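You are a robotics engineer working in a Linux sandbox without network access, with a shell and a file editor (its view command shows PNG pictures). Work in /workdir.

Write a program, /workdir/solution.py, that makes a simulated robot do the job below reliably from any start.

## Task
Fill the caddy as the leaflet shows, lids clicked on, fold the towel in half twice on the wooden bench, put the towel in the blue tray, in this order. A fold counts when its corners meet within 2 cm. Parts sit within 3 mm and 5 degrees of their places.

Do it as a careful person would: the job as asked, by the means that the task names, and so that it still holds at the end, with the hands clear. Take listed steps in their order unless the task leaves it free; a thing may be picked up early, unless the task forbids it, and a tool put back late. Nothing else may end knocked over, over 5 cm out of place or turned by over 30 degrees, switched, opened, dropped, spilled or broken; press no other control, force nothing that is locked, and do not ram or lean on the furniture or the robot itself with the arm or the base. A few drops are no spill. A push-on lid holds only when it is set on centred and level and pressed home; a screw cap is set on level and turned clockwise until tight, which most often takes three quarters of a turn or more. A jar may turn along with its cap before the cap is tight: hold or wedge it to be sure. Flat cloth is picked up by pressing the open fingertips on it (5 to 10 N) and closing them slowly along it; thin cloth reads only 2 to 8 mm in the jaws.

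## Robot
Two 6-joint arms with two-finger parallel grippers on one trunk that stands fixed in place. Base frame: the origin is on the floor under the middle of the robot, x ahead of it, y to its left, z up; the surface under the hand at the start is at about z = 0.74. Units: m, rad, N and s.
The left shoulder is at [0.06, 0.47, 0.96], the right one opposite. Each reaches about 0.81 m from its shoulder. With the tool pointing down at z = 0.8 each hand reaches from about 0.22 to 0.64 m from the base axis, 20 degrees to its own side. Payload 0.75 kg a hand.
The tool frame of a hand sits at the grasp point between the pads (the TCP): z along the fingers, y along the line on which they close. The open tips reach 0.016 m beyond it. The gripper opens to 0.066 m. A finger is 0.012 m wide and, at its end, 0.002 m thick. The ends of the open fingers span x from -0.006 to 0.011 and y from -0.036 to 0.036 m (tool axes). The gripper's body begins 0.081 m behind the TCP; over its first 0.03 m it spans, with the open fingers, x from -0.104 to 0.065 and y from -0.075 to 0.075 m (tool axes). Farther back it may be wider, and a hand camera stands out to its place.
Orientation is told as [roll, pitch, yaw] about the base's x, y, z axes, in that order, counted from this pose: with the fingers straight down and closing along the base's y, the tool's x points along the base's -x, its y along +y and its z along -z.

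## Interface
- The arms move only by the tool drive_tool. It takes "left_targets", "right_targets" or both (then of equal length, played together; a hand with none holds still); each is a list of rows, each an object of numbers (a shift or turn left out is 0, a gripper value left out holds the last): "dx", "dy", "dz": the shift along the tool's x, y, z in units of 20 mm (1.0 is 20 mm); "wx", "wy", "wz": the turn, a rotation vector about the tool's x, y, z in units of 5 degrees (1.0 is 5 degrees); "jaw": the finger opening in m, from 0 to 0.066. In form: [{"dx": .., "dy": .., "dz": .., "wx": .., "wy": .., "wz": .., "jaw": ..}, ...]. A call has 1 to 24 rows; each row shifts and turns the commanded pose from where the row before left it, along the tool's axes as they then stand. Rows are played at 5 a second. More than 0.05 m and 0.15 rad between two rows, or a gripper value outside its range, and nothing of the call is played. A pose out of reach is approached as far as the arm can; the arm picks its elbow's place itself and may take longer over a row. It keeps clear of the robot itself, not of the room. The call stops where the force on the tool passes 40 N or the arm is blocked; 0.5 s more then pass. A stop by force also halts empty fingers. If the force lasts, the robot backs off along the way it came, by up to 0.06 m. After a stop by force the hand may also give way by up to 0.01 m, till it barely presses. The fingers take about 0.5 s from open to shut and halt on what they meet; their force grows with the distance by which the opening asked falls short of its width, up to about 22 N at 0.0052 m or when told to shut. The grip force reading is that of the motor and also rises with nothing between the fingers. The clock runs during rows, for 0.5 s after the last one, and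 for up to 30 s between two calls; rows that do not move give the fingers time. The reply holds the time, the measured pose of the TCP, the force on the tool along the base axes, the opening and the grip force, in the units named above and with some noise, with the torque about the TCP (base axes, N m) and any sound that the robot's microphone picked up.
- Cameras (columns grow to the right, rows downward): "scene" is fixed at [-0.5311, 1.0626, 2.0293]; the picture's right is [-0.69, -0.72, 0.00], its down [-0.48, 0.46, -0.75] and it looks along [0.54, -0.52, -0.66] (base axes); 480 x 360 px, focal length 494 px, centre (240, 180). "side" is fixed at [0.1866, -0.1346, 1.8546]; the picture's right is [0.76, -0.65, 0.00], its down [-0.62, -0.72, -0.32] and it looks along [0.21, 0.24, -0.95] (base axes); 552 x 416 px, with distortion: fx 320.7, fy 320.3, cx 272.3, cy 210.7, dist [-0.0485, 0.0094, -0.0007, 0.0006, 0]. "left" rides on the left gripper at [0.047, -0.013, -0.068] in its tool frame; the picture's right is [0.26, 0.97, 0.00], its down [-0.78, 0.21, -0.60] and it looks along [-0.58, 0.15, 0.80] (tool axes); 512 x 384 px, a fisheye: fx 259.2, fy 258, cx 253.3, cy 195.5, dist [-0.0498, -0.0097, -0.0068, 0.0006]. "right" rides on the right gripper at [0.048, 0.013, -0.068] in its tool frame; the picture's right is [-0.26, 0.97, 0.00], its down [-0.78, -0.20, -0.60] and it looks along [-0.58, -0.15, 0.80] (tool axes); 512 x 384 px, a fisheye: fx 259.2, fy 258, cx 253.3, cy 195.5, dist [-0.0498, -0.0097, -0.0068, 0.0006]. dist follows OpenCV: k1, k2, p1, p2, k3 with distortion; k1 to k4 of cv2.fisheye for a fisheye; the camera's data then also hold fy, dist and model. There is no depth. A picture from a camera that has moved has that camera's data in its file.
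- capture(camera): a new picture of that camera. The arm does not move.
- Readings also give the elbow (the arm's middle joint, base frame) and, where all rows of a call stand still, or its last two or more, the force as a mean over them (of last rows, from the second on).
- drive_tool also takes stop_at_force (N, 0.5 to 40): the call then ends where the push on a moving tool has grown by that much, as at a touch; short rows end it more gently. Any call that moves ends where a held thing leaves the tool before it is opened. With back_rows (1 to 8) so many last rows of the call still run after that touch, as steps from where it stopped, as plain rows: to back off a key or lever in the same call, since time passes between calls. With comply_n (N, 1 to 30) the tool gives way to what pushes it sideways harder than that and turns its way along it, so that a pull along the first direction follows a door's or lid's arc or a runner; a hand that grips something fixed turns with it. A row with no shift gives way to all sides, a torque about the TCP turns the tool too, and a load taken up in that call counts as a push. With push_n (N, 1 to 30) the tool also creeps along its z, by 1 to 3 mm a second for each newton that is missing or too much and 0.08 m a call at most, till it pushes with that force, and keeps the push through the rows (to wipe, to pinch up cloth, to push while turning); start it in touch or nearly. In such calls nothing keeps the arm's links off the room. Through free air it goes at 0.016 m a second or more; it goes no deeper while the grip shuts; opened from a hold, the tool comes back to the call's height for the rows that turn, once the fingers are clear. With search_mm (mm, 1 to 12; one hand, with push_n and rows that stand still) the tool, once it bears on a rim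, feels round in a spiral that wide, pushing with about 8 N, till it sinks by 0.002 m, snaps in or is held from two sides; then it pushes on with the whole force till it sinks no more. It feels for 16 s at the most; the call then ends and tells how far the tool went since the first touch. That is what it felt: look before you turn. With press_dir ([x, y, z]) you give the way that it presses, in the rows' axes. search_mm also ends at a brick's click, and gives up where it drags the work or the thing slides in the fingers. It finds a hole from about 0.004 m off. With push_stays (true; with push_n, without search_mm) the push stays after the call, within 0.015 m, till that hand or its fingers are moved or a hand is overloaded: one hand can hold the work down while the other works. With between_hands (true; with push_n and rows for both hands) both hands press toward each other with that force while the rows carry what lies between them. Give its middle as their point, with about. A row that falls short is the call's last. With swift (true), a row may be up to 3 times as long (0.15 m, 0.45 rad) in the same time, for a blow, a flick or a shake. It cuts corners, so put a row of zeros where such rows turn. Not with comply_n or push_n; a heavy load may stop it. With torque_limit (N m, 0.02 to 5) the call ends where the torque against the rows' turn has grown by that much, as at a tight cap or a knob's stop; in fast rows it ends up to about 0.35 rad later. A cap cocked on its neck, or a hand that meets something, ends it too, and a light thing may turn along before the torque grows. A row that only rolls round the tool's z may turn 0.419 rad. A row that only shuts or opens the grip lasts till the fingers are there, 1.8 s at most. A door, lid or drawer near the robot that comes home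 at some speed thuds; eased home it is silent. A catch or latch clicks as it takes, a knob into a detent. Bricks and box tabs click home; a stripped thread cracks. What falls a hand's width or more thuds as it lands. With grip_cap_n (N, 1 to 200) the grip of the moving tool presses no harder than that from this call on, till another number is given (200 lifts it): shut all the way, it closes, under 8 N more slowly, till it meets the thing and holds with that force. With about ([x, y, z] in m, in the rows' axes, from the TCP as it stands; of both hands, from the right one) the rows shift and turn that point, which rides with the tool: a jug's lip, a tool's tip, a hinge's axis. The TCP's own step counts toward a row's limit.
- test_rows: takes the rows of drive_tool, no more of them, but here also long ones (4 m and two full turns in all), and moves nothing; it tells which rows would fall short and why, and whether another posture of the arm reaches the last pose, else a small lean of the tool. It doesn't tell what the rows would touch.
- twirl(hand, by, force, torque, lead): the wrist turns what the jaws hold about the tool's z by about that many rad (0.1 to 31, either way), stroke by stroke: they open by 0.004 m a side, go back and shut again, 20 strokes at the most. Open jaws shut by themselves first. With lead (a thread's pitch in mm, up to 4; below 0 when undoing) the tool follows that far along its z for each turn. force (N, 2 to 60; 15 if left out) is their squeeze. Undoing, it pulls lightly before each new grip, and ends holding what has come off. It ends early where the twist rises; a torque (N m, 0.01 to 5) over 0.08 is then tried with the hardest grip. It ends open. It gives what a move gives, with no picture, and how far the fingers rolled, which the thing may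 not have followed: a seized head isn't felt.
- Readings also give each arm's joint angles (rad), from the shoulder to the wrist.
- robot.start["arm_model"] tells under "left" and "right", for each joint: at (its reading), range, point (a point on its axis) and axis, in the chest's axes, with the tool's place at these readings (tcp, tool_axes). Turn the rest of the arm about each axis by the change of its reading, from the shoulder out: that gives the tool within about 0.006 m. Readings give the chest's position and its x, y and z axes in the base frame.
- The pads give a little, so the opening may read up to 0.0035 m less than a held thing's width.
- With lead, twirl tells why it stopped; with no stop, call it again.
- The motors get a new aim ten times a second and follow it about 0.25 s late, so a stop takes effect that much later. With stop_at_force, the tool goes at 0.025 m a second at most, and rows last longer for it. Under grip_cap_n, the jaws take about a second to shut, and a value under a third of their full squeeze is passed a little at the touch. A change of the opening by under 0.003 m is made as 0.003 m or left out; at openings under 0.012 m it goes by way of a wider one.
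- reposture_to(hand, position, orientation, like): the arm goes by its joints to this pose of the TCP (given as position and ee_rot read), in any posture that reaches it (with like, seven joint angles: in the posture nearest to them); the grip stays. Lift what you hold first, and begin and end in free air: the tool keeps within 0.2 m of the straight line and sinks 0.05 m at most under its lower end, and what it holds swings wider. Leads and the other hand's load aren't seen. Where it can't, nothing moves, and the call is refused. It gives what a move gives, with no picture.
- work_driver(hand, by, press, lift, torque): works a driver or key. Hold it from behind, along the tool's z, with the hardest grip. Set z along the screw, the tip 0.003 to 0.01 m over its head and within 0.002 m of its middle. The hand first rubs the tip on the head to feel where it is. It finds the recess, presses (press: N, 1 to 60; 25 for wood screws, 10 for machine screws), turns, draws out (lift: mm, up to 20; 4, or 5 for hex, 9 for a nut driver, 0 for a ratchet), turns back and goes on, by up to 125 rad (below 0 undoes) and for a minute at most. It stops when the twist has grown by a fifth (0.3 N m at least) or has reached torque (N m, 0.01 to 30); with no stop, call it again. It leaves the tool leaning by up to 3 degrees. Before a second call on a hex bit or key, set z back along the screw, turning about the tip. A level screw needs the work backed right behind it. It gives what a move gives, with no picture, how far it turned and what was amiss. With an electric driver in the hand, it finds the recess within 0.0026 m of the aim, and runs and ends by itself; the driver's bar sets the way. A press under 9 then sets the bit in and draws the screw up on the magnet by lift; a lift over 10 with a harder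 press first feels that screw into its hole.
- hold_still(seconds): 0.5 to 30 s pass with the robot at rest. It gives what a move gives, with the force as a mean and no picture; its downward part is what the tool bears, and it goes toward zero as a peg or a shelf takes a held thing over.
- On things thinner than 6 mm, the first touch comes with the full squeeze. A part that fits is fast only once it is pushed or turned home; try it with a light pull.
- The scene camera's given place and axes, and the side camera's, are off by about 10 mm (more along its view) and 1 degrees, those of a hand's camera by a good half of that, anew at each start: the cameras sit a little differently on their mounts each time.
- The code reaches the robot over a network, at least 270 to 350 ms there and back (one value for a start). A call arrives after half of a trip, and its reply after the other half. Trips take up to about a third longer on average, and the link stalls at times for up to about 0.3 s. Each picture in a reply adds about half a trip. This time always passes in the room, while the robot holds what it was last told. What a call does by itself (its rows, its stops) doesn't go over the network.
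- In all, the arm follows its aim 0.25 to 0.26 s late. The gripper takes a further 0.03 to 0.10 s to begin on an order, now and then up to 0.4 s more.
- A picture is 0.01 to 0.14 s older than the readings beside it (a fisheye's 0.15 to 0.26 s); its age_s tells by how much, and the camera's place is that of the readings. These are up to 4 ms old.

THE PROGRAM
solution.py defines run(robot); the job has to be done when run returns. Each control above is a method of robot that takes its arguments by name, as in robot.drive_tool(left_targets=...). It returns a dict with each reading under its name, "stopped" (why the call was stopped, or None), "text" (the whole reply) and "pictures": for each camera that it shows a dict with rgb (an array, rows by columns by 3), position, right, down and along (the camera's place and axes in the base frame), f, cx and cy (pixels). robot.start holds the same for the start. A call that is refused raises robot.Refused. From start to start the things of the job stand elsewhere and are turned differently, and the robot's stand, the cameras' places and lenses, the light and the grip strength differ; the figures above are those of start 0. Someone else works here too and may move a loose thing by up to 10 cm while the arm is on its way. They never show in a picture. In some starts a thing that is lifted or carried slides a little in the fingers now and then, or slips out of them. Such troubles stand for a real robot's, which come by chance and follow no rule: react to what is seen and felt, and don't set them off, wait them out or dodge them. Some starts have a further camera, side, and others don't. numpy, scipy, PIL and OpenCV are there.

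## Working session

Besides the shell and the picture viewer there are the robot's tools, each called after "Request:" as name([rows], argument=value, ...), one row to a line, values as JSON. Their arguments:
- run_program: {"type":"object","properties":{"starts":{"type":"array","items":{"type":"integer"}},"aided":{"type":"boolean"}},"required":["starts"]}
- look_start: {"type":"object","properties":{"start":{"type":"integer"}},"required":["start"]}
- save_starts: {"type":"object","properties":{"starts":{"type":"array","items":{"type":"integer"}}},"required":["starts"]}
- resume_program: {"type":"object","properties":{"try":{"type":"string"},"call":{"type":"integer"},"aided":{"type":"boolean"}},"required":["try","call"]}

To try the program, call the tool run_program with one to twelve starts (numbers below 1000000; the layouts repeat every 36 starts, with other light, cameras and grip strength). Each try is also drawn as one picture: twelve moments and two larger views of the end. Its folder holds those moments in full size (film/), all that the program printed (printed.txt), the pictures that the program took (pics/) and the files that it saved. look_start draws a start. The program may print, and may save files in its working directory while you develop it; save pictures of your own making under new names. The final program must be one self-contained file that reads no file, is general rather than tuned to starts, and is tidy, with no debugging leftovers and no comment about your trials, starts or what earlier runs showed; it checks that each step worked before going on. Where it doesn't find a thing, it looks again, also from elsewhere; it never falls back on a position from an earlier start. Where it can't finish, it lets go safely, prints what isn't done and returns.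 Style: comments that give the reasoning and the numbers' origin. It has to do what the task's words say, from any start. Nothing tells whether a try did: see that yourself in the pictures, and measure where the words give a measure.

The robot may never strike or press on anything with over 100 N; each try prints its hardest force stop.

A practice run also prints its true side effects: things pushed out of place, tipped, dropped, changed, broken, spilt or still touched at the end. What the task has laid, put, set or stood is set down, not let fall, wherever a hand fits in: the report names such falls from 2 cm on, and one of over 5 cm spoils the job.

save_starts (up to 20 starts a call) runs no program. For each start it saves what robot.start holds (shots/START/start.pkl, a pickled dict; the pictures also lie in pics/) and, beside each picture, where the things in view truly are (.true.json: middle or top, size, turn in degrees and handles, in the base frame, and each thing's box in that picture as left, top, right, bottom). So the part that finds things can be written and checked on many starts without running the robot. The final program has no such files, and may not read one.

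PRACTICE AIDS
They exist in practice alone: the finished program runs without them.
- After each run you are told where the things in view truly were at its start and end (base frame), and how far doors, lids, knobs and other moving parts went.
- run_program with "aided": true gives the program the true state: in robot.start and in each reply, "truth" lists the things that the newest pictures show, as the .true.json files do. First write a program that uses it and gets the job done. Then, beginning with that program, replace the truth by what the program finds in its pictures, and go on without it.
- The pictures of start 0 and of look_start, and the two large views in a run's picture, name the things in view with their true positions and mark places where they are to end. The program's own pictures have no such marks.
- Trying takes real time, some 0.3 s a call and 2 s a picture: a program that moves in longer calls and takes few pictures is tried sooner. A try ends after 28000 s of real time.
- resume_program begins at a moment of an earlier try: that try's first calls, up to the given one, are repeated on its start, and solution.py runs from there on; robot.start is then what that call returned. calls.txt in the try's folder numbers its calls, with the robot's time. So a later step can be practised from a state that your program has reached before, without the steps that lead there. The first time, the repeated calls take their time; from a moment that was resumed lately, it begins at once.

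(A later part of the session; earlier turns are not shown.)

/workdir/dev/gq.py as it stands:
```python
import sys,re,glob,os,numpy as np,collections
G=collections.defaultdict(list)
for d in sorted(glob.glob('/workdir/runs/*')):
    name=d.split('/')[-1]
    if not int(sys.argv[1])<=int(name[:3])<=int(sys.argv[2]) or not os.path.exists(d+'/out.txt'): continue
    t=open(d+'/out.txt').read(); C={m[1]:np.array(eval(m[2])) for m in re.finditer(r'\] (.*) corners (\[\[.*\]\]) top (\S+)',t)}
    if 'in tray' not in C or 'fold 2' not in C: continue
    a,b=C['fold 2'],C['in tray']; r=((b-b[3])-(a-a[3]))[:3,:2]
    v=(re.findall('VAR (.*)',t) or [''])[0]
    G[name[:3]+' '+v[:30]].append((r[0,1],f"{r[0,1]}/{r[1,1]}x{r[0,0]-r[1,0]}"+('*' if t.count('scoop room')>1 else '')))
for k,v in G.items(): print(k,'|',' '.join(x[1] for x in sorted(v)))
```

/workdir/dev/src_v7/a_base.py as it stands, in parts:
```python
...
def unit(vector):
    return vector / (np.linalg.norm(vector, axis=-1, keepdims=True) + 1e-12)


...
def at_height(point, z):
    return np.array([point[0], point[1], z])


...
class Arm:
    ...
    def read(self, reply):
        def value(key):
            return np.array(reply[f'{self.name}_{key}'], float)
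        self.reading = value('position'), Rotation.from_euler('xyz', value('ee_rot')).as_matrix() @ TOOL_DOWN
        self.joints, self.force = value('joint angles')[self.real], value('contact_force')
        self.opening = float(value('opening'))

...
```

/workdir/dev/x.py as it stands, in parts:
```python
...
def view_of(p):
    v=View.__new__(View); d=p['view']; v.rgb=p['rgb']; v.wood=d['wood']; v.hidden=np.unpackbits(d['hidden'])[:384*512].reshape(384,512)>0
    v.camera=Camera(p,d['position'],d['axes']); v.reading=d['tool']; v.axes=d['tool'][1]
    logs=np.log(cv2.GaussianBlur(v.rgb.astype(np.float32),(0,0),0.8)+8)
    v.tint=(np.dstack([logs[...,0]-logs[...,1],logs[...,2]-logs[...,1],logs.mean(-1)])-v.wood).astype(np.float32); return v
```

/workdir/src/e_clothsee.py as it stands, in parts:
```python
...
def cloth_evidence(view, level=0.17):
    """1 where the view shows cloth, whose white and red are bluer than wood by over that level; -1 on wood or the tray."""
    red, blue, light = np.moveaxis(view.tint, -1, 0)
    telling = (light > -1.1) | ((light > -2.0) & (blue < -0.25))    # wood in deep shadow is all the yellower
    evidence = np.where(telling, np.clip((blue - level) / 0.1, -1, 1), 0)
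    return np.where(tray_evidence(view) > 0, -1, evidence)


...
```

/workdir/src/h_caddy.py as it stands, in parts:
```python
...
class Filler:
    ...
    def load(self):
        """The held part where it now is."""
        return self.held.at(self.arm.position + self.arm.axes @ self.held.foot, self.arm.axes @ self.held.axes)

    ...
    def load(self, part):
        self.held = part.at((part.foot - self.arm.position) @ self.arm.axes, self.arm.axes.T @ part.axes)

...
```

Request:
run_program(starts=[2100,2101,2102,2103,2104,2105,2106,2107,2108,2109,2110,2111], aided=true)

```text
start 2100: the program ran to its end; ended at 154 s after 68 calls; force stops 0; side effects: none; picture: runs/091_start2100/film.png
truly, at the start (base frame, m): topping caddy middle [0.329, 0.365, 0.755], turned -96.0 degrees; syrup bottle middle [0.432, 0.571, 0.799], turned 118.0 degrees; oil bottle middle [0.586, 0.399, 0.799], turned -176.0 degrees; sugar shaker middle [0.578, 0.47, 0.772], turned 112.0 degrees; cocoa shaker middle [0.659, 0.399, 0.772], turned 175.0 degrees; bottle lid middle [0.553, 0.531, 0.757], turned 92.0 degrees; bottle lid middle [0.645, 0.511, 0.757], turned 141.0 degrees; shaker lid middle [0.475, 0.349, 0.747], turned 81.0 degrees; shaker lid middle [0.453, 0.484, 0.747], turned 155.0 degrees; towel middle [0.46, 0.046, 0.741], its own corners [[0.288, -0.182, 0.741], [0.605, -0.195, 0.741], [0.625, 0.266, 0.741], [0.309, 0.279, 0.743]], 100% lying open; wooden bench top [0.56, 0.05, 0.74], turned -90.0 degrees; blue tray top [0.415, -0.315, 0.745], turned -90.0 degrees; blue tray middle [0.415, -0.315, 0.755], turned -90.0 degrees; topping set leaflet middle [0.765, 0.04, 0.873], turned -100.0 degrees
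truly, at the end (base frame, m): topping caddy middle [0.329, 0.365, 0.755], turned -96.0 degrees; syrup bottle middle [0.432, 0.571, 0.799], turned 118.0 degrees; oil bottle middle [0.586, 0.399, 0.799], turned -176.0 degrees; sugar shaker middle [0.578, 0.47, 0.772], turned 112.0 degrees; cocoa shaker middle [0.659, 0.399, 0.772], turned 175.0 degrees; bottle lid middle [0.553, 0.531, 0.757], turned 92.0 degrees; bottle lid middle [0.645, 0.511, 0.757], turned 141.0 degrees; shaker lid middle [0.475, 0.349, 0.747], turned 81.0 degrees; shaker lid middle [0.453, 0.484, 0.747], turned 155.0 degrees; towel middle [0.404, -0.344, 0.754], its own corners [[0.462, -0.233, 0.75], [0.461, -0.233, 0.748], [0.464, -0.237, 0.747], [0.465, -0.242, 0.746]], 21% lying open; wooden bench top [0.56, 0.05, 0.74], turned -90.0 degrees; blue tray top [0.415, -0.315, 0.745], turned -90.0 degrees; blue tray middle [0.415, -0.315, 0.755], turned -90.0 degrees

start 2101: the program ran to its end; ended at 154 s after 68 calls; force stops 0; side effects: none; picture: runs/091_start2101/film.png
truly, at the start (base frame, m): topping caddy middle [0.33, 0.331, 0.755], turned -93.0 degrees; syrup bottle middle [0.556, 0.423, 0.799], turned 130.0 degrees; oil bottle middle [0.536, 0.333, 0.799], turned -5.0 degrees; sugar shaker middle [0.644, 0.312, 0.772], turned 138.0 degrees; cocoa shaker middle [0.443, 0.445, 0.772], turned 108.0 degrees; bottle lid middle [0.592, 0.504, 0.757], turned 90.0 degrees; bottle lid middle [0.525, 0.276, 0.757], turned -73.0 degrees; shaker lid middle [0.416, 0.518, 0.747], turned 128.0 degrees; shaker lid middle [0.75, 0.415, 0.747], turned -46.0 degrees; towel middle [0.452, 0.004, 0.741], its own corners [[0.286, -0.229, 0.741], [0.604, -0.233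, 0.741], [0.611, 0.229, 0.741], [0.294, 0.232, 0.743]], 100% lying open; wooden bench top [0.56, 0.0, 0.74], turned -90.0 degrees; blue tray top [0.415, -0.365, 0.745], turned -90.0 degrees; blue tray middle [0.415, -0.365, 0.755], turned -90.0 degrees; topping set leaflet middle [0.775, 0.047, 0.873], turned -90.0 degrees
truly, at the end (base frame, m): topping caddy middle [0.33, 0.331, 0.755], turned -93.0 degrees; syrup bottle middle [0.556, 0.423, 0.799], turned 130.0 degrees; oil bottle middle [0.536, 0.333, 0.799], turned -5.0 degrees; sugar shaker middle [0.644, 0.312, 0.772], turned 138.0 degrees; cocoa shaker middle [0.443, 0.445, 0.772], turned 108.0 degrees; bottle lid middle [0.592, 0.504, 0.757], turned 90.0 degrees; bottle lid middle [0.525, 0.276, 0.757], turned -73.0 degrees; shaker lid middle [0.416, 0.518, 0.747], turned 128.0 degrees; shaker lid middle [0.75, 0.415, 0.747], turned -46.0 degrees; towel middle [0.412, -0.393, 0.755], its own corners [[0.457, -0.284, 0.753], [0.457, -0.283, 0.752], [0.453, -0.278, 0.748], [0.454, -0.278, 0.746]], 22% lying open; wooden bench top [0.56, 0.0, 0.74], turned -90.0 degrees; blue tray top [0.415, -0.365, 0.745], turned -90.0 degrees; blue tray middle [0.415, -0.365, 0.755], turned -90.0 degrees

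start 2102: the program ran to its end; ended at 151 s after 68 calls; force stops 0; side effects: none; picture: runs/091_start2102/film.png
truly, at the start (base frame, m): topping caddy middle [0.382, 0.345, 0.755], turned -90.0 degrees; syrup bottle middle [0.469, 0.53, 0.799], turned 178.0 degrees; oil bottle middle [0.76, 0.368, 0.799], turned -123.0 degrees; sugar shaker middle [0.554, 0.474, 0.772], turned 30.0 degrees; cocoa shaker middle [0.592, 0.276, 0.772], turned 137.0 degrees; bottle lid middle [0.621, 0.542, 0.757], turned 48.0 degrees; bottle lid middle [0.678, 0.386, 0.757], turned -85.0 degrees; shaker lid middle [0.578, 0.36, 0.747], turned -102.0 degrees; shaker lid middle [0.503, 0.364, 0.747], turned 42.0 degrees; towel middle [0.519, -0.004, 0.741], its own corners [[0.362, -0.243, 0.741], [0.679, -0.235, 0.741], [0.67, 0.226, 0.741], [0.353, 0.218, 0.743]], 100% lying open; wooden bench top [0.61, 0.0, 0.74], turned -90.0 degrees; blue tray top [0.465, -0.365, 0.745], turned -90.0 degrees; blue tray middle [0.465, -0.365, 0.755], turned -90.0 degrees
truly, at the end (base frame, m): topping caddy middle [0.382, 0.345, 0.755], turned -90.0 degrees; syrup bottle middle [0.469, 0.53, 0.799], turned 178.0 degrees; oil bottle middle [0.76, 0.368, 0.799], turned -123.0 degrees; sugar shaker middle [0.554, 0.474, 0.772], turned 30.0 degrees; cocoa shaker middle [0.592, 0.276, 0.772], turned 137.0 degrees; bottle lid middle [0.621, 0.542, 0.757], turned 48.0 degrees; bottle lid middle [0.678, 0.386, 0.757], turned -85.0 degrees; shaker lid middle [0.578, 0.36, 0.747], turned -102.0 degrees; shaker lid middle [0.503, 0.364, 0.747], turned 42.0 degrees; towel middle [0.439, -0.393, 0.753], its own corners [[0.48, -0.282, 0.752], [0.475, -0.278, 0.752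], [0.476, -0.272, 0.748], [0.479, -0.273, 0.746]], 22% lying open; wooden bench top [0.61, 0.0, 0.74], turned -90.0 degrees; blue tray top [0.465, -0.365, 0.745], turned -90.0 degrees; blue tray middle [0.465, -0.365, 0.755], turned -90.0 degrees

start 2103: the program ran to its end; ended at 144 s after 68 calls; force stops 0; side effects: none; picture: runs/091_start2103/film.png
truly, at the start (base frame, m): topping caddy middle [0.325, 0.448, 0.755], turned -98.0 degrees; syrup bottle middle [0.672, 0.39, 0.799], turned -124.0 degrees; oil bottle middle [0.606, 0.315, 0.799], turned 103.0 degrees; sugar shaker middle [0.412, 0.591, 0.772], turned -36.0 degrees; cocoa shaker middle [0.658, 0.51, 0.772], turned -104.0 degrees; bottle lid middle [0.438, 0.326, 0.757], turned 146.0 degrees; bottle lid middle [0.448, 0.445, 0.757], turned -27.0 degrees; shaker lid middle [0.521, 0.328, 0.747], turned 93.0 degrees; shaker lid middle [0.573, 0.466, 0.747], turned 134.0 degrees; towel middle [0.452, 0.054, 0.741], its own corners [[0.286, -0.179, 0.741], [0.604, -0.183, 0.741], [0.611, 0.279, 0.741], [0.294, 0.282, 0.743]], 100% lying open; wooden bench top [0.56, 0.05, 0.74], turned -90.0 degrees; blue tray top [0.415, -0.315, 0.745], turned -90.0 degrees
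truly, at the end (base frame, m): topping caddy middle [0.325, 0.448, 0.755], turned -98.0 degrees; syrup bottle middle [0.672, 0.39, 0.799], turned -124.0 degrees; oil bottle middle [0.606, 0.315, 0.799], turned 103.0 degrees; sugar shaker middle [0.412, 0.591, 0.772], turned -36.0 degrees; cocoa shaker middle [0.658, 0.51, 0.772], turned -104.0 degrees; bottle lid middle [0.438, 0.326, 0.757], turned 146.0 degrees; bottle lid middle [0.448, 0.445, 0.757], turned -27.0 degrees; shaker lid middle [0.521, 0.328, 0.747], turned 93.0 degrees; shaker lid middle [0.573, 0.466, 0.747], turned 134.0 degrees; towel middle [0.383, -0.339, 0.753], its own corners [[0.404, -0.222, 0.753], [0.397, -0.216, 0.754], [0.405, -0.212, 0.755], [0.411, -0.214, 0.746]], 24% lying open; wooden bench top [0.56, 0.05, 0.74], turned -90.0 degrees; blue tray top [0.415, -0.315, 0.745], turned -90.0 degrees; blue tray middle [0.415, -0.315, 0.755], turned -90.0 degrees

start 2104: the program ran to its end; ended at 154 s after 68 calls; force stops 0; side effects: none; picture: runs/091_start2104/film.png
truly, at the start (base frame, m): topping caddy middle [0.395, 0.37, 0.755], turned -77.0 degrees; syrup bottle middle [0.595, 0.538, 0.799], turned 3.0 degrees; oil bottle middle [0.717, 0.369, 0.799], turned 130.0 degrees; sugar shaker middle [0.703, 0.517, 0.772], turned -125.0 degrees; cocoa shaker middle [0.546, 0.349, 0.772], turned 0.0 degrees; bottle lid middle [0.618, 0.34, 0.757], turned -84.0 degrees; bottle lid middle [0.348, 0.501, 0.757], turned 111.0 degrees; shaker lid middle [0.699, 0.28, 0.747], turned -5.0 degrees; shaker lid middle [0.636, 0.431, 0.747], turned 26.0 degrees; towel middle [0.483, 0.011, 0.741], its own corners [[0.318, -0.223, 0.741], [0.635, -0.225, 0.741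], [0.641, 0.236, 0.741], [0.324, 0.239, 0.743]], 100% lying open; wooden bench top [0.61, 0.0, 0.74], turned -90.0 degrees; blue tray top [0.465, -0.365, 0.745], turned -90.0 degrees; blue tray middle [0.465, -0.365, 0.755], turned -90.0 degrees
truly, at the end (base frame, m): topping caddy middle [0.395, 0.37, 0.755], turned -77.0 degrees; syrup bottle middle [0.595, 0.538, 0.799], turned 3.0 degrees; oil bottle middle [0.717, 0.369, 0.799], turned 130.0 degrees; sugar shaker middle [0.703, 0.517, 0.772], turned -125.0 degrees; cocoa shaker middle [0.546, 0.349, 0.772], turned 0.0 degrees; bottle lid middle [0.618, 0.34, 0.757], turned -84.0 degrees; bottle lid middle [0.348, 0.501, 0.757], turned 111.0 degrees; shaker lid middle [0.699, 0.28, 0.747], turned -5.0 degrees; shaker lid middle [0.636, 0.431, 0.747], turned 26.0 degrees; towel middle [0.464, -0.391, 0.753], its own corners [[0.535, -0.284, 0.746], [0.513, -0.285, 0.749], [0.52, -0.286, 0.748], [0.522, -0.295, 0.746]], 22% lying open; wooden bench top [0.61, 0.0, 0.74], turned -90.0 degrees; blue tray top [0.465, -0.365, 0.745], turned -90.0 degrees; blue tray middle [0.465, -0.365, 0.755], turned -90.0 degrees

start 2105: the program ran to its end; ended at 214 s after 99 calls; force stops 0; side effects: none; picture: runs/091_start2105/film.png
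truly, at the start (base frame, m): topping caddy middle [0.373, 0.384, 0.755], turned -82.0 degrees; syrup bottle middle [0.605, 0.284, 0.799], turned -15.0 degrees; oil bottle middle [0.589, 0.557, 0.799], turned -166.0 degrees; sugar shaker middle [0.513, 0.429, 0.772], turned -67.0 degrees; cocoa shaker middle [0.497, 0.338, 0.772], turned -167.0 degrees; bottle lid middle [0.439, 0.496, 0.757], turned -174.0 degrees; bottle lid middle [0.701, 0.42, 0.757], turned 179.0 degrees; shaker lid middle [0.627, 0.463, 0.747], turned -107.0 degrees; shaker lid middle [0.684, 0.34, 0.747], turned 74.0 degrees; towel middle [0.518, -0.002, 0.741], its own corners [[0.361, -0.241, 0.741], [0.678, -0.233, 0.741], [0.669, 0.228, 0.741], [0.352, 0.221, 0.743]], 100% lying open; wooden bench top [0.61, 0.0, 0.74], turned -90.0 degrees; blue tray top [0.465, -0.365, 0.745], turned -90.0 degrees; blue tray middle [0.465, -0.365, 0.755], turned -90.0 degrees
truly, at the end (base frame, m): topping caddy middle [0.373, 0.384, 0.755], turned -82.0 degrees; syrup bottle middle [0.605, 0.284, 0.799], turned -15.0 degrees; oil bottle middle [0.589, 0.557, 0.799], turned -166.0 degrees; sugar shaker middle [0.513, 0.429, 0.772], turned -67.0 degrees; cocoa shaker middle [0.497, 0.338, 0.772], turned -167.0 degrees; bottle lid middle [0.439, 0.496, 0.757], turned -174.0 degrees; bottle lid middle [0.701, 0.42, 0.757], turned 179.0 degrees; shaker lid middle [0.627, 0.463, 0.747], turned -107.0 degrees; shaker lid middle [0.684, 0.34, 0.747], turned 74.0 degrees; towel middle [0.46, -0.397, 0.757], its own corners [[0.497, -0.282, 0.749], [0.501, -0.3, 0.749], [0.498, -0.287, 0.747], [0.501, -0.29, 0.746]], 20% lying open; wooden bench top [0.61, 0.0, 0.74], turned -90.0 degrees; blue tray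 top [0.465, -0.365, 0.745], turned -90.0 degrees; blue tray middle [0.465, -0.365, 0.755], turned -90.0 degrees

start 2106: the program ran to its end; ended at 189 s after 83 calls; force stops 0; side effects: none; picture: runs/091_start2106/film.png
truly, at the start (base frame, m): topping caddy middle [0.435, 0.334, 0.755], turned -86.0 degrees; syrup bottle middle [0.592, 0.48, 0.799], turned 63.0 degrees; oil bottle middle [0.637, 0.365, 0.799], turned -122.0 degrees; sugar shaker middle [0.791, 0.429, 0.772], turned -93.0 degrees; cocoa shaker middle [0.504, 0.49, 0.772], turned 132.0 degrees; bottle lid middle [0.651, 0.255, 0.757], turned 74.0 degrees; bottle lid middle [0.749, 0.311, 0.757], turned -79.0 degrees; shaker lid middle [0.563, 0.359, 0.747], turned -31.0 degrees; shaker lid middle [0.359, 0.503, 0.747], turned -33.0 degrees; towel middle [0.47, 0.021, 0.741], its own corners [[0.309, -0.215, 0.741], [0.626, -0.213, 0.741], [0.625, 0.249, 0.741], [0.308, 0.246, 0.743]], 100% lying open; wooden bench top [0.61, 0.0, 0.74], turned -90.0 degrees; blue tray top [0.465, -0.365, 0.745], turned -90.0 degrees; blue tray middle [0.465, -0.365, 0.755], turned -90.0 degrees
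truly, at the end (base frame, m): topping caddy middle [0.435, 0.334, 0.755], turned -86.0 degrees; syrup bottle middle [0.592, 0.48, 0.799], turned 63.0 degrees; oil bottle middle [0.637, 0.365, 0.799], turned -122.0 degrees; sugar shaker middle [0.791, 0.429, 0.772], turned -93.0 degrees; cocoa shaker middle [0.504, 0.49, 0.772], turned 132.0 degrees; bottle lid middle [0.651, 0.255, 0.757], turned 74.0 degrees; bottle lid middle [0.749, 0.311, 0.757], turned -79.0 degrees; shaker lid middle [0.563, 0.359, 0.747], turned -31.0 degrees; shaker lid middle [0.359, 0.503, 0.747], turned -33.0 degrees; towel middle [0.47, -0.395, 0.755], its own corners [[0.539, -0.301, 0.75], [0.533, -0.294, 0.749], [0.539, -0.295, 0.748], [0.539, -0.294, 0.746]], 21% lying open; wooden bench top [0.61, 0.0, 0.74], turned -90.0 degrees; blue tray top [0.465, -0.365, 0.745], turned -90.0 degrees; blue tray middle [0.465, -0.365, 0.755], turned -90.0 degrees

start 2107: the program ran to its end; ended at 160 s after 73 calls; force stops 0; side effects: none; picture: runs/091_start2107/film.png
truly, at the start (base frame, m): topping caddy middle [0.329, 0.375, 0.755], turned -96.0 degrees; syrup bottle middle [0.61, 0.355, 0.799], turned 179.0 degrees; oil bottle middle [0.757, 0.494, 0.799], turned -17.0 degrees; sugar shaker middle [0.678, 0.307, 0.772], turned 10.0 degrees; cocoa shaker middle [0.486, 0.392, 0.772], turned 5.0 degrees; bottle lid middle [0.662, 0.441, 0.757], turned 15.0 degrees; bottle lid middle [0.595, 0.446, 0.757], turned 157.0 degrees; shaker lid middle [0.301, 0.545, 0.747], turned 77.0 degrees; shaker lid middle [0.516, 0.494, 0.747], turned -96.0 degrees; towel middle [0.492, 0.062, 0.741], its own corners [[0.35, -0.186, 0.741], [0.666, -0.159, 0.741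], [0.629, 0.301, 0.741], [0.313, 0.274, 0.743]], 100% lying open; wooden bench top [0.56, 0.05, 0.74], turned -90.0 degrees; blue tray top [0.415, -0.315, 0.745], turned -90.0 degrees; blue tray middle [0.415, -0.315, 0.755], turned -90.0 degrees; topping set leaflet middle [0.773, 0.015, 0.873], turned -84.0 degrees
truly, at the end (base frame, m): topping caddy middle [0.329, 0.375, 0.755], turned -96.0 degrees; syrup bottle middle [0.61, 0.355, 0.799], turned 179.0 degrees; oil bottle middle [0.757, 0.494, 0.799], turned -17.0 degrees; sugar shaker middle [0.678, 0.307, 0.772], turned 10.0 degrees; cocoa shaker middle [0.486, 0.392, 0.772], turned 5.0 degrees; bottle lid middle [0.662, 0.441, 0.757], turned 15.0 degrees; bottle lid middle [0.595, 0.446, 0.757], turned 157.0 degrees; shaker lid middle [0.301, 0.545, 0.747], turned 77.0 degrees; shaker lid middle [0.516, 0.494, 0.747], turned -96.0 degrees; towel middle [0.395, -0.008, 0.745], its own corners [[0.474, 0.099, 0.748], [0.477, 0.098, 0.747], [0.473, 0.097, 0.742], [0.473, 0.091, 0.741]], 27% lying open; wooden bench top [0.56, 0.05, 0.74], turned -90.0 degrees; blue tray top [0.415, -0.315, 0.745], turned -90.0 degrees; blue tray middle [0.415, -0.315, 0.755], turned -90.0 degrees

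start 2108: the program ran to its end; ended at 146 s after 68 calls; force stops 0; side effects: none; picture: runs/091_start2108/film.png
truly, at the start (base frame, m): topping caddy middle [0.31, 0.367, 0.755], turned -93.0 degrees; syrup bottle middle [0.711, 0.476, 0.799], turned -128.0 degrees; oil bottle middle [0.535, 0.418, 0.799], turned -57.0 degrees; sugar shaker middle [0.457, 0.418, 0.772], turned 120.0 degrees; cocoa shaker middle [0.474, 0.574, 0.772], turned -156.0 degrees; bottle lid middle [0.327, 0.472, 0.757], turned -164.0 degrees; bottle lid middle [0.683, 0.373, 0.757], turned -113.0 degrees; shaker lid middle [0.566, 0.345, 0.747], turned -146.0 degrees; shaker lid middle [0.639, 0.529, 0.747], turned 55.0 degrees; towel middle [0.442, 0.048, 0.741], its own corners [[0.27, -0.181, 0.741], [0.587, -0.193, 0.741], [0.607, 0.268, 0.741], [0.291, 0.281, 0.743]], 100% lying open; wooden bench top [0.56, 0.05, 0.74], turned -90.0 degrees; blue tray top [0.415, -0.315, 0.745], turned -90.0 degrees; blue tray middle [0.415, -0.315, 0.755], turned -90.0 degrees
truly, at the end (base frame, m): topping caddy middle [0.31, 0.367, 0.755], turned -93.0 degrees; syrup bottle middle [0.711, 0.476, 0.799], turned -128.0 degrees; oil bottle middle [0.535, 0.418, 0.799], turned -57.0 degrees; sugar shaker middle [0.457, 0.418, 0.772], turned 120.0 degrees; cocoa shaker middle [0.474, 0.574, 0.772], turned -156.0 degrees; bottle lid middle [0.327, 0.472, 0.757], turned -164.0 degrees; bottle lid middle [0.683, 0.373, 0.757], turned -113.0 degrees; shaker lid middle [0.566, 0.345, 0.747], turned -146.0 degrees; shaker lid middle [0.639, 0.529, 0.747], turned 55.0 degrees; towel middle [0.412, -0.346, 0.755], its own corners [[0.482, -0.242, 0.752], [0.483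, -0.244, 0.75], [0.479, -0.246, 0.748], [0.482, -0.253, 0.746]], 20% lying open; wooden bench top [0.56, 0.05, 0.74], turned -90.0 degrees; blue tray top [0.415, -0.315, 0.745], turned -90.0 degrees; blue tray middle [0.415, -0.315, 0.755], turned -90.0 degrees

start 2109: the program ran to its end; ended at 152 s after 68 calls; force stops 0; side effects: none; picture: runs/091_start2109/film.png
truly, at the start (base frame, m): topping caddy middle [0.328, 0.406, 0.755], turned -91.0 degrees; syrup bottle middle [0.544, 0.368, 0.799], turned -47.0 degrees; oil bottle middle [0.639, 0.46, 0.799], turned 159.0 degrees; sugar shaker middle [0.55, 0.467, 0.772], turned 106.0 degrees; cocoa shaker middle [0.402, 0.57, 0.772], turned 111.0 degrees; bottle lid middle [0.44, 0.466, 0.757], turned -128.0 degrees; bottle lid middle [0.281, 0.536, 0.757], turned -169.0 degrees; shaker lid middle [0.443, 0.333, 0.747], turned 66.0 degrees; shaker lid middle [0.735, 0.345, 0.747], turned 89.0 degrees; towel middle [0.452, 0.054, 0.741], its own corners [[0.286, -0.179, 0.741], [0.604, -0.183, 0.741], [0.611, 0.279, 0.741], [0.294, 0.282, 0.743]], 100% lying open; wooden bench top [0.56, 0.05, 0.74], turned -90.0 degrees; blue tray top [0.415, -0.315, 0.745], turned -90.0 degrees; blue tray middle [0.415, -0.315, 0.755], turned -90.0 degrees; topping set leaflet middle [0.763, 0.067, 0.873], turned -100.0 degrees
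truly, at the end (base frame, m): topping caddy middle [0.328, 0.406, 0.755], turned -91.0 degrees; syrup bottle middle [0.544, 0.368, 0.799], turned -47.0 degrees; oil bottle middle [0.639, 0.46, 0.799], turned 159.0 degrees; sugar shaker middle [0.55, 0.467, 0.772], turned 106.0 degrees; cocoa shaker middle [0.402, 0.57, 0.772], turned 111.0 degrees; bottle lid middle [0.44, 0.466, 0.757], turned -128.0 degrees; bottle lid middle [0.281, 0.536, 0.757], turned -169.0 degrees; shaker lid middle [0.443, 0.333, 0.747], turned 66.0 degrees; shaker lid middle [0.735, 0.345, 0.747], turned 89.0 degrees; towel middle [0.413, -0.341, 0.758], its own corners [[0.459, -0.229, 0.751], [0.453, -0.226, 0.75], [0.458, -0.228, 0.749], [0.463, -0.234, 0.746]], 21% lying open; wooden bench top [0.56, 0.05, 0.74], turned -90.0 degrees; blue tray top [0.415, -0.315, 0.745], turned -90.0 degrees; blue tray middle [0.415, -0.315, 0.755], turned -90.0 degrees

start 2110: the program ran to its end; ended at 152 s after 69 calls; force stops 0; side effects: none; picture: runs/091_start2110/film.png
truly, at the start (base frame, m): topping caddy middle [0.393, 0.335, 0.755], turned -90.0 degrees; syrup bottle middle [0.577, 0.313, 0.799], turned 71.0 degrees; oil bottle middle [0.533, 0.416, 0.799], turned -102.0 degrees; sugar shaker middle [0.674, 0.29, 0.772], turned -31.0 degrees; cocoa shaker middle [0.591, 0.566, 0.772], turned 3.0 degrees; bottle lid middle [0.664, 0.438, 0.757], turned 148.0 degrees; bottle lid middle [0.5, 0.282, 0.757], turned -155.0 degrees; shaker lid middle [0.436, 0.478, 0.747], turned -43.0 degrees; shaker lid middle [0.329, 0.489, 0.747], turned 170.0 degrees; towel middle [0.547, 0.004, 0.741], its own corners [[0.371, -0.221, 0.741], [0.688, -0.239, 0.741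], [0.717, 0.22, 0.741], [0.401, 0.239, 0.743]], 100% lying open; wooden bench top [0.61, 0.0, 0.74], turned -90.0 degrees; blue tray top [0.465, -0.365, 0.745], turned -90.0 degrees
truly, at the end (base frame, m): topping caddy middle [0.393, 0.335, 0.755], turned -90.0 degrees; syrup bottle middle [0.577, 0.313, 0.799], turned 71.0 degrees; oil bottle middle [0.533, 0.416, 0.799], turned -102.0 degrees; sugar shaker middle [0.674, 0.29, 0.772], turned -31.0 degrees; cocoa shaker middle [0.591, 0.566, 0.772], turned 3.0 degrees; bottle lid middle [0.664, 0.438, 0.757], turned 148.0 degrees; bottle lid middle [0.5, 0.282, 0.757], turned -155.0 degrees; shaker lid middle [0.436, 0.478, 0.747], turned -43.0 degrees; shaker lid middle [0.329, 0.489, 0.747], turned 170.0 degrees; towel middle [0.469, -0.397, 0.753], its own corners [[0.537, -0.294, 0.752], [0.537, -0.295, 0.75], [0.534, -0.299, 0.747], [0.536, -0.306, 0.746]], 21% lying open; wooden bench top [0.61, 0.0, 0.74], turned -90.0 degrees; blue tray top [0.465, -0.365, 0.745], turned -90.0 degrees; blue tray middle [0.465, -0.365, 0.755], turned -90.0 degrees

start 2111: the program ran to its end; ended at 167 s after 69 calls; force stops 0; side effects: none; picture: runs/091_start2111/film.png
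truly, at the start (base frame, m): topping caddy middle [0.337, 0.391, 0.755], turned -115.0 degrees; syrup bottle middle [0.501, 0.315, 0.799], turned 178.0 degrees; oil bottle middle [0.544, 0.429, 0.799], turned 169.0 degrees; sugar shaker middle [0.476, 0.516, 0.772], turned -165.0 degrees; cocoa shaker middle [0.68, 0.481, 0.772], turned 81.0 degrees; bottle lid middle [0.615, 0.453, 0.757], turned 131.0 degrees; bottle lid middle [0.361, 0.568, 0.757], turned 73.0 degrees; shaker lid middle [0.422, 0.59, 0.747], turned -1.0 degrees; shaker lid middle [0.645, 0.374, 0.747], turned -52.0 degrees; towel middle [0.477, 0.062, 0.741], its own corners [[0.305, -0.166, 0.741], [0.622, -0.179, 0.741], [0.642, 0.281, 0.741], [0.327, 0.295, 0.743]], 100% lying open; wooden bench top [0.56, 0.05, 0.74], turned -90.0 degrees; blue tray top [0.415, -0.315, 0.745], turned -90.0 degrees; blue tray middle [0.415, -0.315, 0.755], turned -90.0 degrees
truly, at the end (base frame, m): topping caddy middle [0.337, 0.391, 0.755], turned -115.0 degrees; syrup bottle middle [0.501, 0.315, 0.799], turned 178.0 degrees; oil bottle middle [0.544, 0.429, 0.799], turned 169.0 degrees; sugar shaker middle [0.476, 0.516, 0.772], turned -165.0 degrees; cocoa shaker middle [0.68, 0.481, 0.772], turned 81.0 degrees; bottle lid middle [0.615, 0.453, 0.757], turned 131.0 degrees; bottle lid middle [0.361, 0.568, 0.757], turned 73.0 degrees; shaker lid middle [0.422, 0.59, 0.747], turned -1.0 degrees; shaker lid middle [0.645, 0.374, 0.747], turned -52.0 degrees; towel middle [0.414, -0.346, 0.755], its own corners [[0.467, -0.247, 0.752], [0.468, -0.244, 0.75], [0.461, -0.235, 0.748], [0.465, -0.234, 0.746]], 22% lying open; wooden bench top [0.56, 0.05, 0.74], turned -90.0 degrees; blue tray top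 [0.415, -0.315, 0.745], turned -90.0 degrees; blue tray middle [0.415, -0.315, 0.755], turned -90.0 degrees
```

```bash
cd /workdir; python dev/gq.py 91 91; python dev/pk.py 091 | sed 's/ st .*fold 2/ f2/'
```

```text
091 0.036 | -16/-6x8 -13/-7x2* -3/-3x9 0/1x-1 0/3x0 1/0x-1
091 0.048 | -16/-16x3 -14/-12x1 -13/-2x2 -9/-1x0* -3/-3x3
2100 0.036 f1 13,6 2,6 f2 1,8 -1,9 1,6 S=10 top 39 |in tray -3,9 -4,9 -1,5 S=10 top 57 j4.0
2101 0.048 f1 12,6 2,6 f2 3,7 5,-3 1,7 S=11 top 34 |in tray 3,-6 3,-5 -1,0 S=10 top 54 j3.3
2102 0.036 f1 10,5 -1,6 f2 0,7 3,1 -1,6 S=9 top 36 |in tray 1,-9 -4,-5 -3,1 S=11 top 65 j3.1
2103 0.048 f1 13,7 0,7 f2 0,8 -4,14 0,7 S=15 top 37 |in tray -7,-8 -14,-2 -6,2 S=16 top 56 j1.5
2104 0.036 f1 19,8 1,10 f2 4,14 -9,13 1,10 S=16 top 29 |in tray 13,11 -9,10 -2,9 S=22 top 46 j3.1
2105 0.048 f1 21,8 1,7 f2 -7,17 -3,-9 -1,8 S=26 top 44 |in tray -4,8 0,-10 -3,3 S=18 top 62 ![21] STOPPED stopped in row 10 (right hand): the held thing  j1.9
2106 0.036 f1 12,5 -1,6 f2 -1,6 -5,7 0,6 S=9 top 31 |in tray 0,-7 -6,0 0,-1 S=9 top 56 j2.8
2107 0.048 f1 14,6 0,7 f2 1,8 4,7 0,6 S=11 top 36 !STOP the folded towel cannot be picked up
2108 0.036 f1 15,7 -1,7 f2 2,11 2,8 -1,8 S=13 top 27 |in tray 0,11 1,9 -3,7 S=13 top 62 j3.9 !STOP the towel doesn't lie wholly in the tray
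2109 0.048 f1 12,7 1,7 f2 1,8 -2,11 1,7 S=12 top 31 |in tray -4,5 -10,8 -5,6 S=13 top 55 j3.5
2110 0.036 f1 16,6 0,7 f2 2,12 2,8 0,7 S=14 top 36 |in tray 1,12 1,11 -2,7 S=13 top 47 j3.9
2111 0.048 f1 14,9 -2,1 f2 -1,1 1,2 -4,1 S=7 top 31 |in tray 2,-13 3,-10 -4,-1 S=14 top 56 j3.4
```

```bash
cd /workdir; grep -H "scoop room\|in tray 0\|in tray 1" runs/091*/out.txt | cut -c10-90; python - <<'EOF'
import pickle,sys,glob,numpy as np,cv2
ims=[]
for s,tag,k in (('2107','hover',0),('2105','hover',0),('2108','tray',-1),('2109','tray',-1),('2103','tray',-1),('2111','tray',-1)):
    L=pickle.load(open(glob.glob(f'/workdir/runs/*start{s}/log.pkl')[-1],'rb'))
    p=[p for p in L['pics'] if p['tag']==tag and p['cam']!='scene'][k]
    im=cv2.cvtColor(p['rgb'],cv2.COLOR_RGB2BGR); cv2.putText(im,s,(5,20),0,.7,(0,255,0),2); ims.append(im)
cv2.imwrite('/workdir/view/s.png',np.vstack([np.hstack(ims[i:i+3]) for i in range(0,len(ims),3)]))
EOF
```

```text
start2100/out.txt:scoop room 0.056 30 -0.011499999999999982
start2100/out.txt:in tray 0.7292391304347826 0.00327917722462364
start2101/out.txt:scoop room 0.063 30 0.0005000000000000286
start2101/out.txt:in tray 0.7030434782608695 0.0
start2102/out.txt:scoop room 0.065 30 -0.0004999999999999723
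start2102/out.txt:in tray 0.7341304347826086 0.006070476754515842
start2103/out.txt:scoop room 0.068 30 -0.002499999999999974
start2103/out.txt:in tray 0.7379347826086956 0.002798644866696126
start2104/out.txt:scoop room 0.057 30 -0.0014999999999999731
start2104/out.txt:in tray 0.7420652173913044 0.0
start2105/out.txt:scoop room 0.065 30 -0.011499999999999982
start2105/out.txt:scoop room 0.085 30 -0.005499999999999977
start2105/out.txt:in tray 0.7006521739130435 0.0024821594787465093
start2106/out.txt:scoop room 0.059 30 0.0015000000000000295
start2106/out.txt:scoop room 0.068 30 0.0015000000000000295
start2106/out.txt:in tray 0.6922826086956522 0.0
start2107/out.txt:scoop room 0.061 30 None
start2107/out.txt:scoop room 0.064 30 None
start2107/out.txt:scoop room 0.068 30 None
start2107/out.txt:scoop room 0.068 30 None
start2108/out.txt:scoop room 0.065 30 0.0025000000000000304
start2108/out.txt:in tray 0.5477173913043478 0.0
start2109/out.txt:scoop room 0.059 30 -0.004499999999999976
start2109/out.txt:in tray 0.7254347826086956 0.0029967036260113876
start2110/out.txt:scoop room 0.062 30 0.0025000000000000304
start2110/out.txt:in tray 0.6852173913043478 0.0015862944162436548
start2111/out.txt:scoop room 0.054 30 -0.0014999999999999731
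start2111/out.txt:in tray 0.7045652173913044 0.0
```

View /workdir/view/s.png

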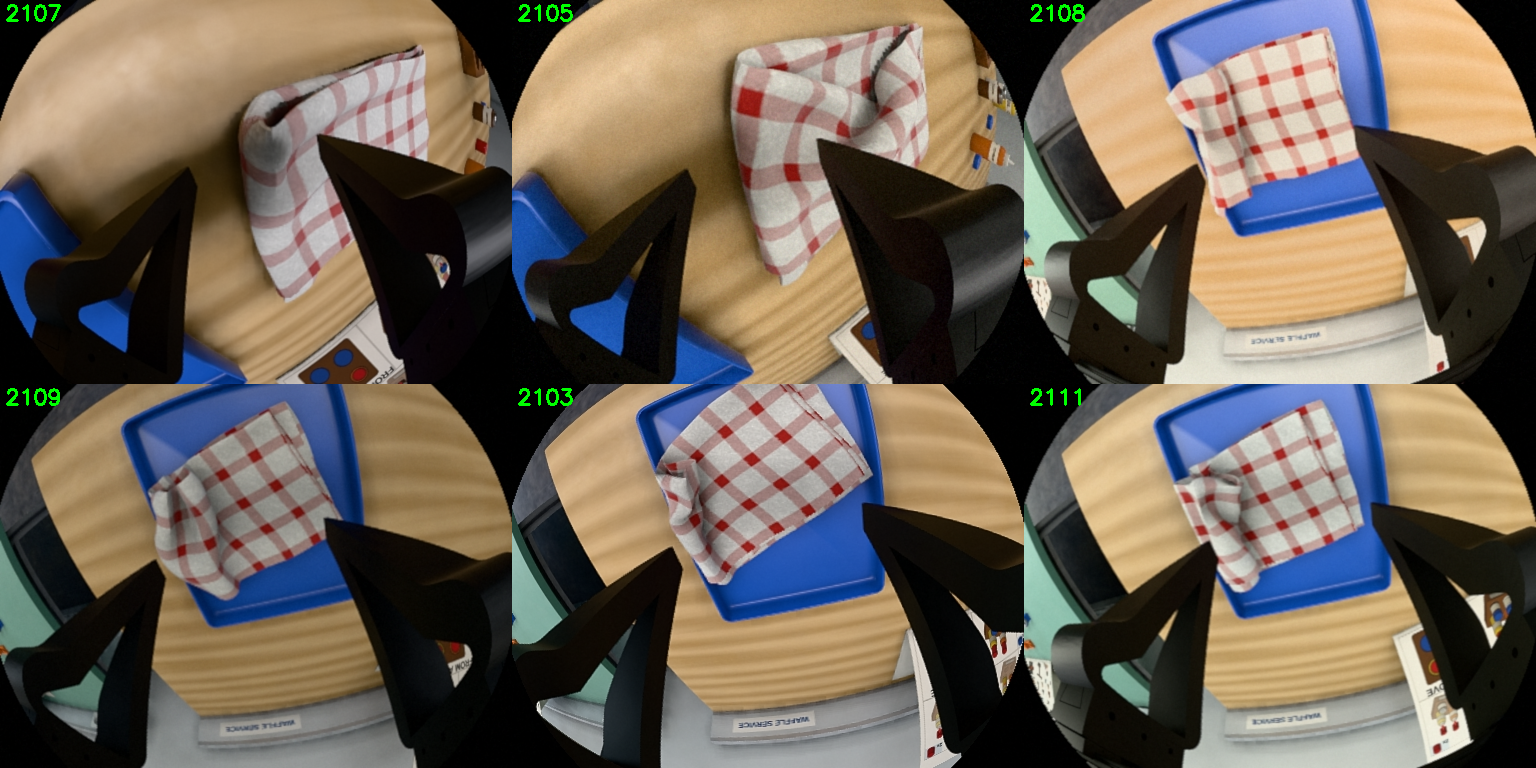

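```bash
cd /workdir; cat dev/ty.py; grep -n "class View" -A62 src/a_base.py; grep -n "def look" -A22 src/a_base.py
```

```text
import sys,re,glob,os,numpy as np,pickle
for d in sorted(glob.glob('/workdir/runs/*')):
    if not int(sys.argv[1])<=int(d.split('/')[-1][:3])<=int(sys.argv[-1]) or not os.path.exists(d+'/log.pkl'): continue
    L=pickle.load(open(d+'/log.pkl','rb')); T=[t for r in [L['start']]+[e['reply'] for e in L['log']] for t in r.get('truth') or [] if t['name']=='blue tray' and 'centre' in t]
    P=[p for p in L['pics'] if p['tag']=='across' and p['cam']=='scene']
    if not T or not P: continue
    r=P[0]['reading']['right_position']; t=[t for t in P[0]['truth'] if t['name']=='towel'][0]; c=np.array(T[0]['centre'])
    print(d[-12:],((np.array(T[-1]['centre'])-c)*1000).round()[:2],'hand',((np.array(r)-c)*1000).round(),'corners y',((np.array(t['own_corners'])-c)[:,1]*1000).round(),'z',(np.array(t['own_corners'])[:,2]*1000-745).round())
385:class View:
386-    """A hand camera's picture with the arm's state at that moment.
387-
388-    Its tint holds log(R/G), log(B/G) and the mean log brightness, all relative to the bench's wood,
389-    so that they don't depend on the light or on the camera's colour cast.
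390-    """
391-
392-    def __init__(self, arm, picture):
393-        self.arm, self.joints, self.reading, self.opening = arm, arm.joints, arm.reading, arm.opening
394-        self.rgb = picture['rgb']
395-        self.hidden = hidden_pixels(arm.mount, arm.opening, self.rgb.shape[:2])
396-        self.place(arm.axes)
397-        logs = np.log(cv2.GaussianBlur(self.rgb.astype(np.float32), (0, 0), 0.8) + 8)
398-        colours = np.dstack([logs[..., 0] - logs[..., 1], logs[..., 2] - logs[..., 1], logs.mean(-1)])
399-        if arm.wood is None:
400-            bench = self.camera.project(np.mgrid[0.3:0.8:0.005, -0.58:0.6:0.005, BENCH_Z:1].reshape(3, -1).T)
401-            shown = sample((~self.hidden).astype(np.float32), bench, cv2.BORDER_CONSTANT) > 0.99
402-            arm.wood = wood_colour(sample(colours, bench[shown]))
403-        self.wood = arm.wood
404-        for width in (1.3, 1.0, 0.7):
405-            near = colours[(np.abs(colours - self.wood) < np.array([0.09, 0.15, 0.45]) * width).all(-1) & ~self.hidden]
406-            if len(near) > 3000:
407-                self.wood = np.median(near, 0)
408-        self.tint = (colours - self.wood).astype(np.float32)
409-
410-    def place(self, axes):
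411-        self.axes = axes
412-        mount = self.arm.mount
413-        self.camera = Camera(mount.lens, self.reading[0] + axes @ mount.position, axes @ mount.axes)
414-
415-    def hide(self, points):
416-        """Leaves out what lies behind the thing that these points span."""
417-        mask = self.hidden.astype(np.uint8)
418-        fill_hull(mask, self.camera.project(points))
419-        self.hidden = mask > 0
420-
421-    @functools.cached_property
422-    def clear(self):
423-        """1 where an edge can be measured: away from the fingers and the picture's rim."""
424-        return np.pad(~grow(self.hidden, 3)[3:-3, 3:-3], 3).astype(np.float32)
425-
426-    @functools.cached_property
427-    def smooth(self):
428-        return cv2.GaussianBlur(self.rgb.astype(np.float32), (0, 0), 0.7)
429-
430-    @functools.cached_property
431-    def contrast(self):
432-        """The colour gradient's products xx, xy and yy, scaled so that faint edges count nearly as much as hard ones."""
433-        soft = cv2.GaussianBlur(self.smooth, (0, 0), 1.0)
434-        down, right = np.gradient(soft, axis=(0, 1))
435-        tensor = np.dstack([(a * b).sum(-1) for a, b in ((right, right), (right, down), (down, down))])
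436-        return tensor * self.clear[..., None] / (np.sqrt(tensor[..., :1] + tensor[..., 2:]) + 3) ** 1.3
437-
438-    @functools.cached_property
439-    def paints(self):
440-        """For each paint, 1 where it shows and -1 where it doesn't. The limits hold 98 in 100 of its pixels."""
441-        red, blue, light = np.moveaxis(self.tint, -1, 0)
442-        warm = (red > 0.14) & (red < 0.55)
443-        rules = {'red': red > 0.55,
444-                 'blue': (red < -0.12) & (blue > 0.58),
445-                 'yellow': (np.abs(red) < 0.14) & (blue < -0.65) & (light > -1.2),
446-                 'orange': warm & (blue < -0.8) & (light > blue - 0.05),
447-                 'brown': warm & (blue < -0.25) & (light < np.minimum(blue - 0.05, -0.8)),
512:    def look(self, arm):
513-        picture = self.robot.capture(camera=arm.name)['pictures'][arm.name]
514-        arm.read_camera(picture)
515-        return View(arm, picture)
```

```bash
cd /workdir; cat dev/lg.py; sed -n 30,70p dev/x.py
```

```text
exec(open('/workdir/dev/x.py').read())
seen={}
for f in sorted(glob.glob('/workdir/shots/*/start.pkl')):
    n=int(f.split('/')[-2]); 
    import json
    T=[t for j in glob.glob(os.path.dirname(f)+'/pics/*.true.json') for t in (lambda d:d if isinstance(d,list) else d.get('things',d))(json.load(open(j)))]
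    W=[t for t in T if t['name']=='towel']; F=[t for t in T if 'leaflet' in t['name']]
    if W and F and n%36 not in seen: seen[n%36]=W[0],F[0]
for d in sorted(glob.glob('/workdir/runs/0[67]*/log.pkl')+glob.glob('/workdir/runs/081*/log.pkl')):
    n=int(d.split('start')[-1].split('/')[0])
    if n%36 in seen: continue
    L=pickle.load(open(d,'rb')); A=[t for r in [L['start']]+[e['reply'] for e in L['log']] for t in r.get('truth') or []]
    W=[t for t in A if t['name']=='towel']; F=[t for t in A if 'leaflet' in t['name']]
    if W and F and W[0]['lies_open']>0.95: seen[n%36]=W[0],F[0]
out=[]
for k,(w,f) in sorted(seen.items()):
    C=np.array(w['own_corners']); c=np.array(f['centre']); a=along((f['yaw']+90)*DEG); b=np.cross(UP,a)
    foot=[c-a*0.0965+b*s*0.21 for s in(-1,0,1)]
    e=unit(C[2]-C[1]); n=np.cross(e,UP)
    g=[((p-C[1])@n*1000,(p-C[1])@e*1000) for p in foot]
    out.append((min(x[0] for x in g),k,[(int(x),int(y)) for x,y in g]))
for o in sorted(out)[:12]: print(o[1],o[2])
print(len(out))
    if not t: print(tag,'towel not seen'); return
    t=t[0]; C=np.array(t['own_corners']); d=lambda i,j:int(1000*np.linalg.norm(C[i]-C[j]))
    print(f'[{len(sp.log)}]',tag,'corners',(C*1000).round().astype(int).tolist(),'top',t['top_z'],'open',t['lies_open'],'d01',d(0,1),'d23',d(2,3),'d03',d(0,3),'d12',d(1,2),{k:v for k,v in t.items() if k not in('name','centre','corners','own_corners','top_z','lies_open','box')} or ''); return C
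def snap(rig,tag,*arms):
    C=log_towel(rig,tag)
    for a in arms: rig.look(a)
    return C
def tell(rig,tag,s,q,T=None):
    T=[t for t in (T or rig.robot.truth or []) if s.name in t['name'] and 'centre' in t]; txt=''
    if T:
        h=getattr(s,'height',0.03 if s.name=='caddy' else 0.265); c=s.world(UP*h/2); t=min(T,key=lambda t:np.linalg.norm(t['centre']-c))
        txt=f"err {((c-t['centre'])*1000).round(1)} true {t['centre']} tilt {t.get('tilt')}"+''.join(f' {k}={v}' for k,v in t.items() if k not in('name','centre','size','yaw','tilt','foot_top_z','box'))
    print(f'[{len(rig.robot.log)}] {tag} {s.name} q={q:.2f} tilt={np.degrees(s.axes[:2,2]).round(1)}',txt)
_look=Rig.look
def _spylook(rig,arm):
    v=_look(rig,arm); P=getattr(rig.robot,'pics',None)
    if isinstance(P,list) and P: P[-1]['view']=dict(wood=v.wood,position=v.camera.position,axes=v.camera.axes,hidden=np.packbits(v.hidden),tool=(v.reading[0],v.axes))
    return v
Rig.look=_spylook
def view_of(p):
    v=View.__new__(View); d=p['view']; v.rgb=p['rgb']; v.wood=d['wood']; v.hidden=np.unpackbits(d['hidden'])[:384*512].reshape(384,512)>0
    v.camera=Camera(p,d['position'],d['axes']); v.reading=d['tool']; v.axes=d['tool'][1]
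    logs=np.log(cv2.GaussianBlur(v.rgb.astype(np.float32),(0,0),0.8)+8)
    v.tint=(np.dstack([logs[...,0]-logs[...,1],logs[...,2]-logs[...,1],logs.mean(-1)])-v.wood).astype(np.float32); return v
```

```bash
cd /workdir; cat > dev/hv3.py <<'EOF'
exec(open('/workdir/dev/x.py').read())
for d in sorted(glob.glob('/workdir/runs/09[01]*/log.pkl')+glob.glob('/workdir/runs/087*/log.pkl')):
    L=pickle.load(open(d,'rb')); P=[p for p in L['pics'] if p['tag']=='hover' and p['cam']=='right']
    if not P: continue
    v=view_of(P[0]); pos,A=v.reading; w=0.036 
    lower=pos+A[:,2]*TIP-A[:,1]*w/2; across=unit(at_height(A[:,1],0)); across*=np.sign(across[1])
    gap=0.018 if '091' in d else 0.015 if '090' in d else 0.010
    pt=at_height(lower+across*gap,BENCH_Z+0.008)
    reach=np.arange(-0.04,0.04,0.001); pts=pt-reach[:,None,None]*across+np.linspace(-0.012,0.012,9)[:,None]*np.cross(UP,across)
    pr=v.at(pts,cloth_evidence(v,0.08)).mean(1)
    o=[]
    for n in (8,12,16):
        dr=np.convolve(pr,np.repeat([-1,1],n)/2/n,'valid'); o.append(f"{dr.max():.2f}@{reach[np.argmax(dr)+n]*1000:.0f}")
    print(d[14:27],o,''.join('#' if x>.6 else '+' if x>.2 else '.' if x>-.2 else '-' if x>-.6 else '_' for x in pr[::2]))
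EOF
python dev/hv3.py
```

```text
087_start2052 ['0.87@-5', '0.91@-5', '0.93@-5'] #################.______________________
087_start2053 ['0.83@-12', '0.89@-12', '0.92@-12'] #############+-_____________--__________
087_start2054 ['0.83@-4', '0.89@-4', '0.92@-4'] ##################._____________________
087_start2055 ['0.77@-9', '0.85@-9', '0.88@-9'] ###############.-__________-----________
087_start2056 ['0.93@-11', '0.95@-11', '0.96@-11'] ###############_________________________
087_start2057 ['0.91@-7', '0.94@-7', '0.96@-7'] ################+_______________________
087_start2058 ['0.85@-7', '0.90@-7', '0.93@-7'] ################+_______________________
087_start2059 ['0.88@-10', '0.92@-10', '0.94@-10'] ###############.________________________
087_start2060 ['0.94@-2', '0.96@-2', '0.97@-2'] ###################-________------------
087_start2061 ['0.89@-12', '0.91@-12', '0.92@-12'] ##############-_________________________
087_start2062 ['0.83@-16', '0.88@-16', '0.91@-16'] ############.___________________________
087_start2063 ['0.77@-23', '0.84@-23', '0.88@-23'] ########.-________________________---___
090_start2088 ['0.94@-6', '0.96@-6', '0.97@-6'] #################-______________________
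090_start2089 ['0.81@-11', '0.87@-11', '0.90@-11'] ##############.-______________-_________
090_start2090 ['0.89@0', '0.93@0', '0.94@0'] ####################-_________-----_____
090_start2091 ['0.84@-4', '0.89@-4', '0.92@-4'] #################+-_____________________
090_start2092 ['0.89@-8', '0.92@-8', '0.94@-8'] ################.______________-________
090_start2093 ['0.87@-2', '0.91@-2', '0.94@-2'] ##################+_____________________
090_start2094 ['0.84@-13', '0.90@-13', '0.92@-13'] #############+________________----______
090_start2095 ['0.87@-15', '0.91@-15', '0.94@-15'] ############.___________________________
090_start2096 ['0.91@-2', '0.94@-2', '0.95@-2'] ###################-_________--_________
090_start2097 ['0.81@-5', '0.87@-5', '0.90@-5'] #################+-_____________________
090_start2098 ['0.91@-11', '0.94@-11', '0.96@-11'] ##############._________________________
090_start2099 ['0.90@-9', '0.92@-9', '0.93@-9'] ################______________----------
091_start2100 ['0.82@-19', '0.88@-19', '0.91@-19'] ##########+-___________________--------_
091_start2101 ['0.84@-9', '0.90@-9', '0.92@-9'] ###############.________________________
091_start2102 ['0.85@-8', '0.90@-8', '0.92@-8'] ###############+-_______________________
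091_start2103 ['0.84@-2', '0.89@-2', '0.92@-2'] ##################+-___________-------_-
091_start2104 ['0.89@-7', '0.92@-7', '0.94@-7'] ################+_______________________
091_start2105 ['0.84@-5', '0.87@-5', '0.88@-5'] #################.______________________
091_start2106 ['0.90@-7', '0.94@-7', '0.95@-7'] ################._______________--______
091_start2107 ['0.44@-16', '0.53@-15', '0.60@-14'] ##########++..-_--_____________________-
091_start2108 ['0.90@-5', '0.93@-5', '0.95@-5'] #################+______________________
091_start2109 ['0.79@-12', '0.86@-12', '0.90@-12'] ##############.-________________________
091_start2110 ['0.89@-3', '0.93@-3', '0.94@-3'] ##################+____________----_____
091_start2111 ['0.81@-11', '0.87@-11', '0.90@-11'] ##############._________________________
```

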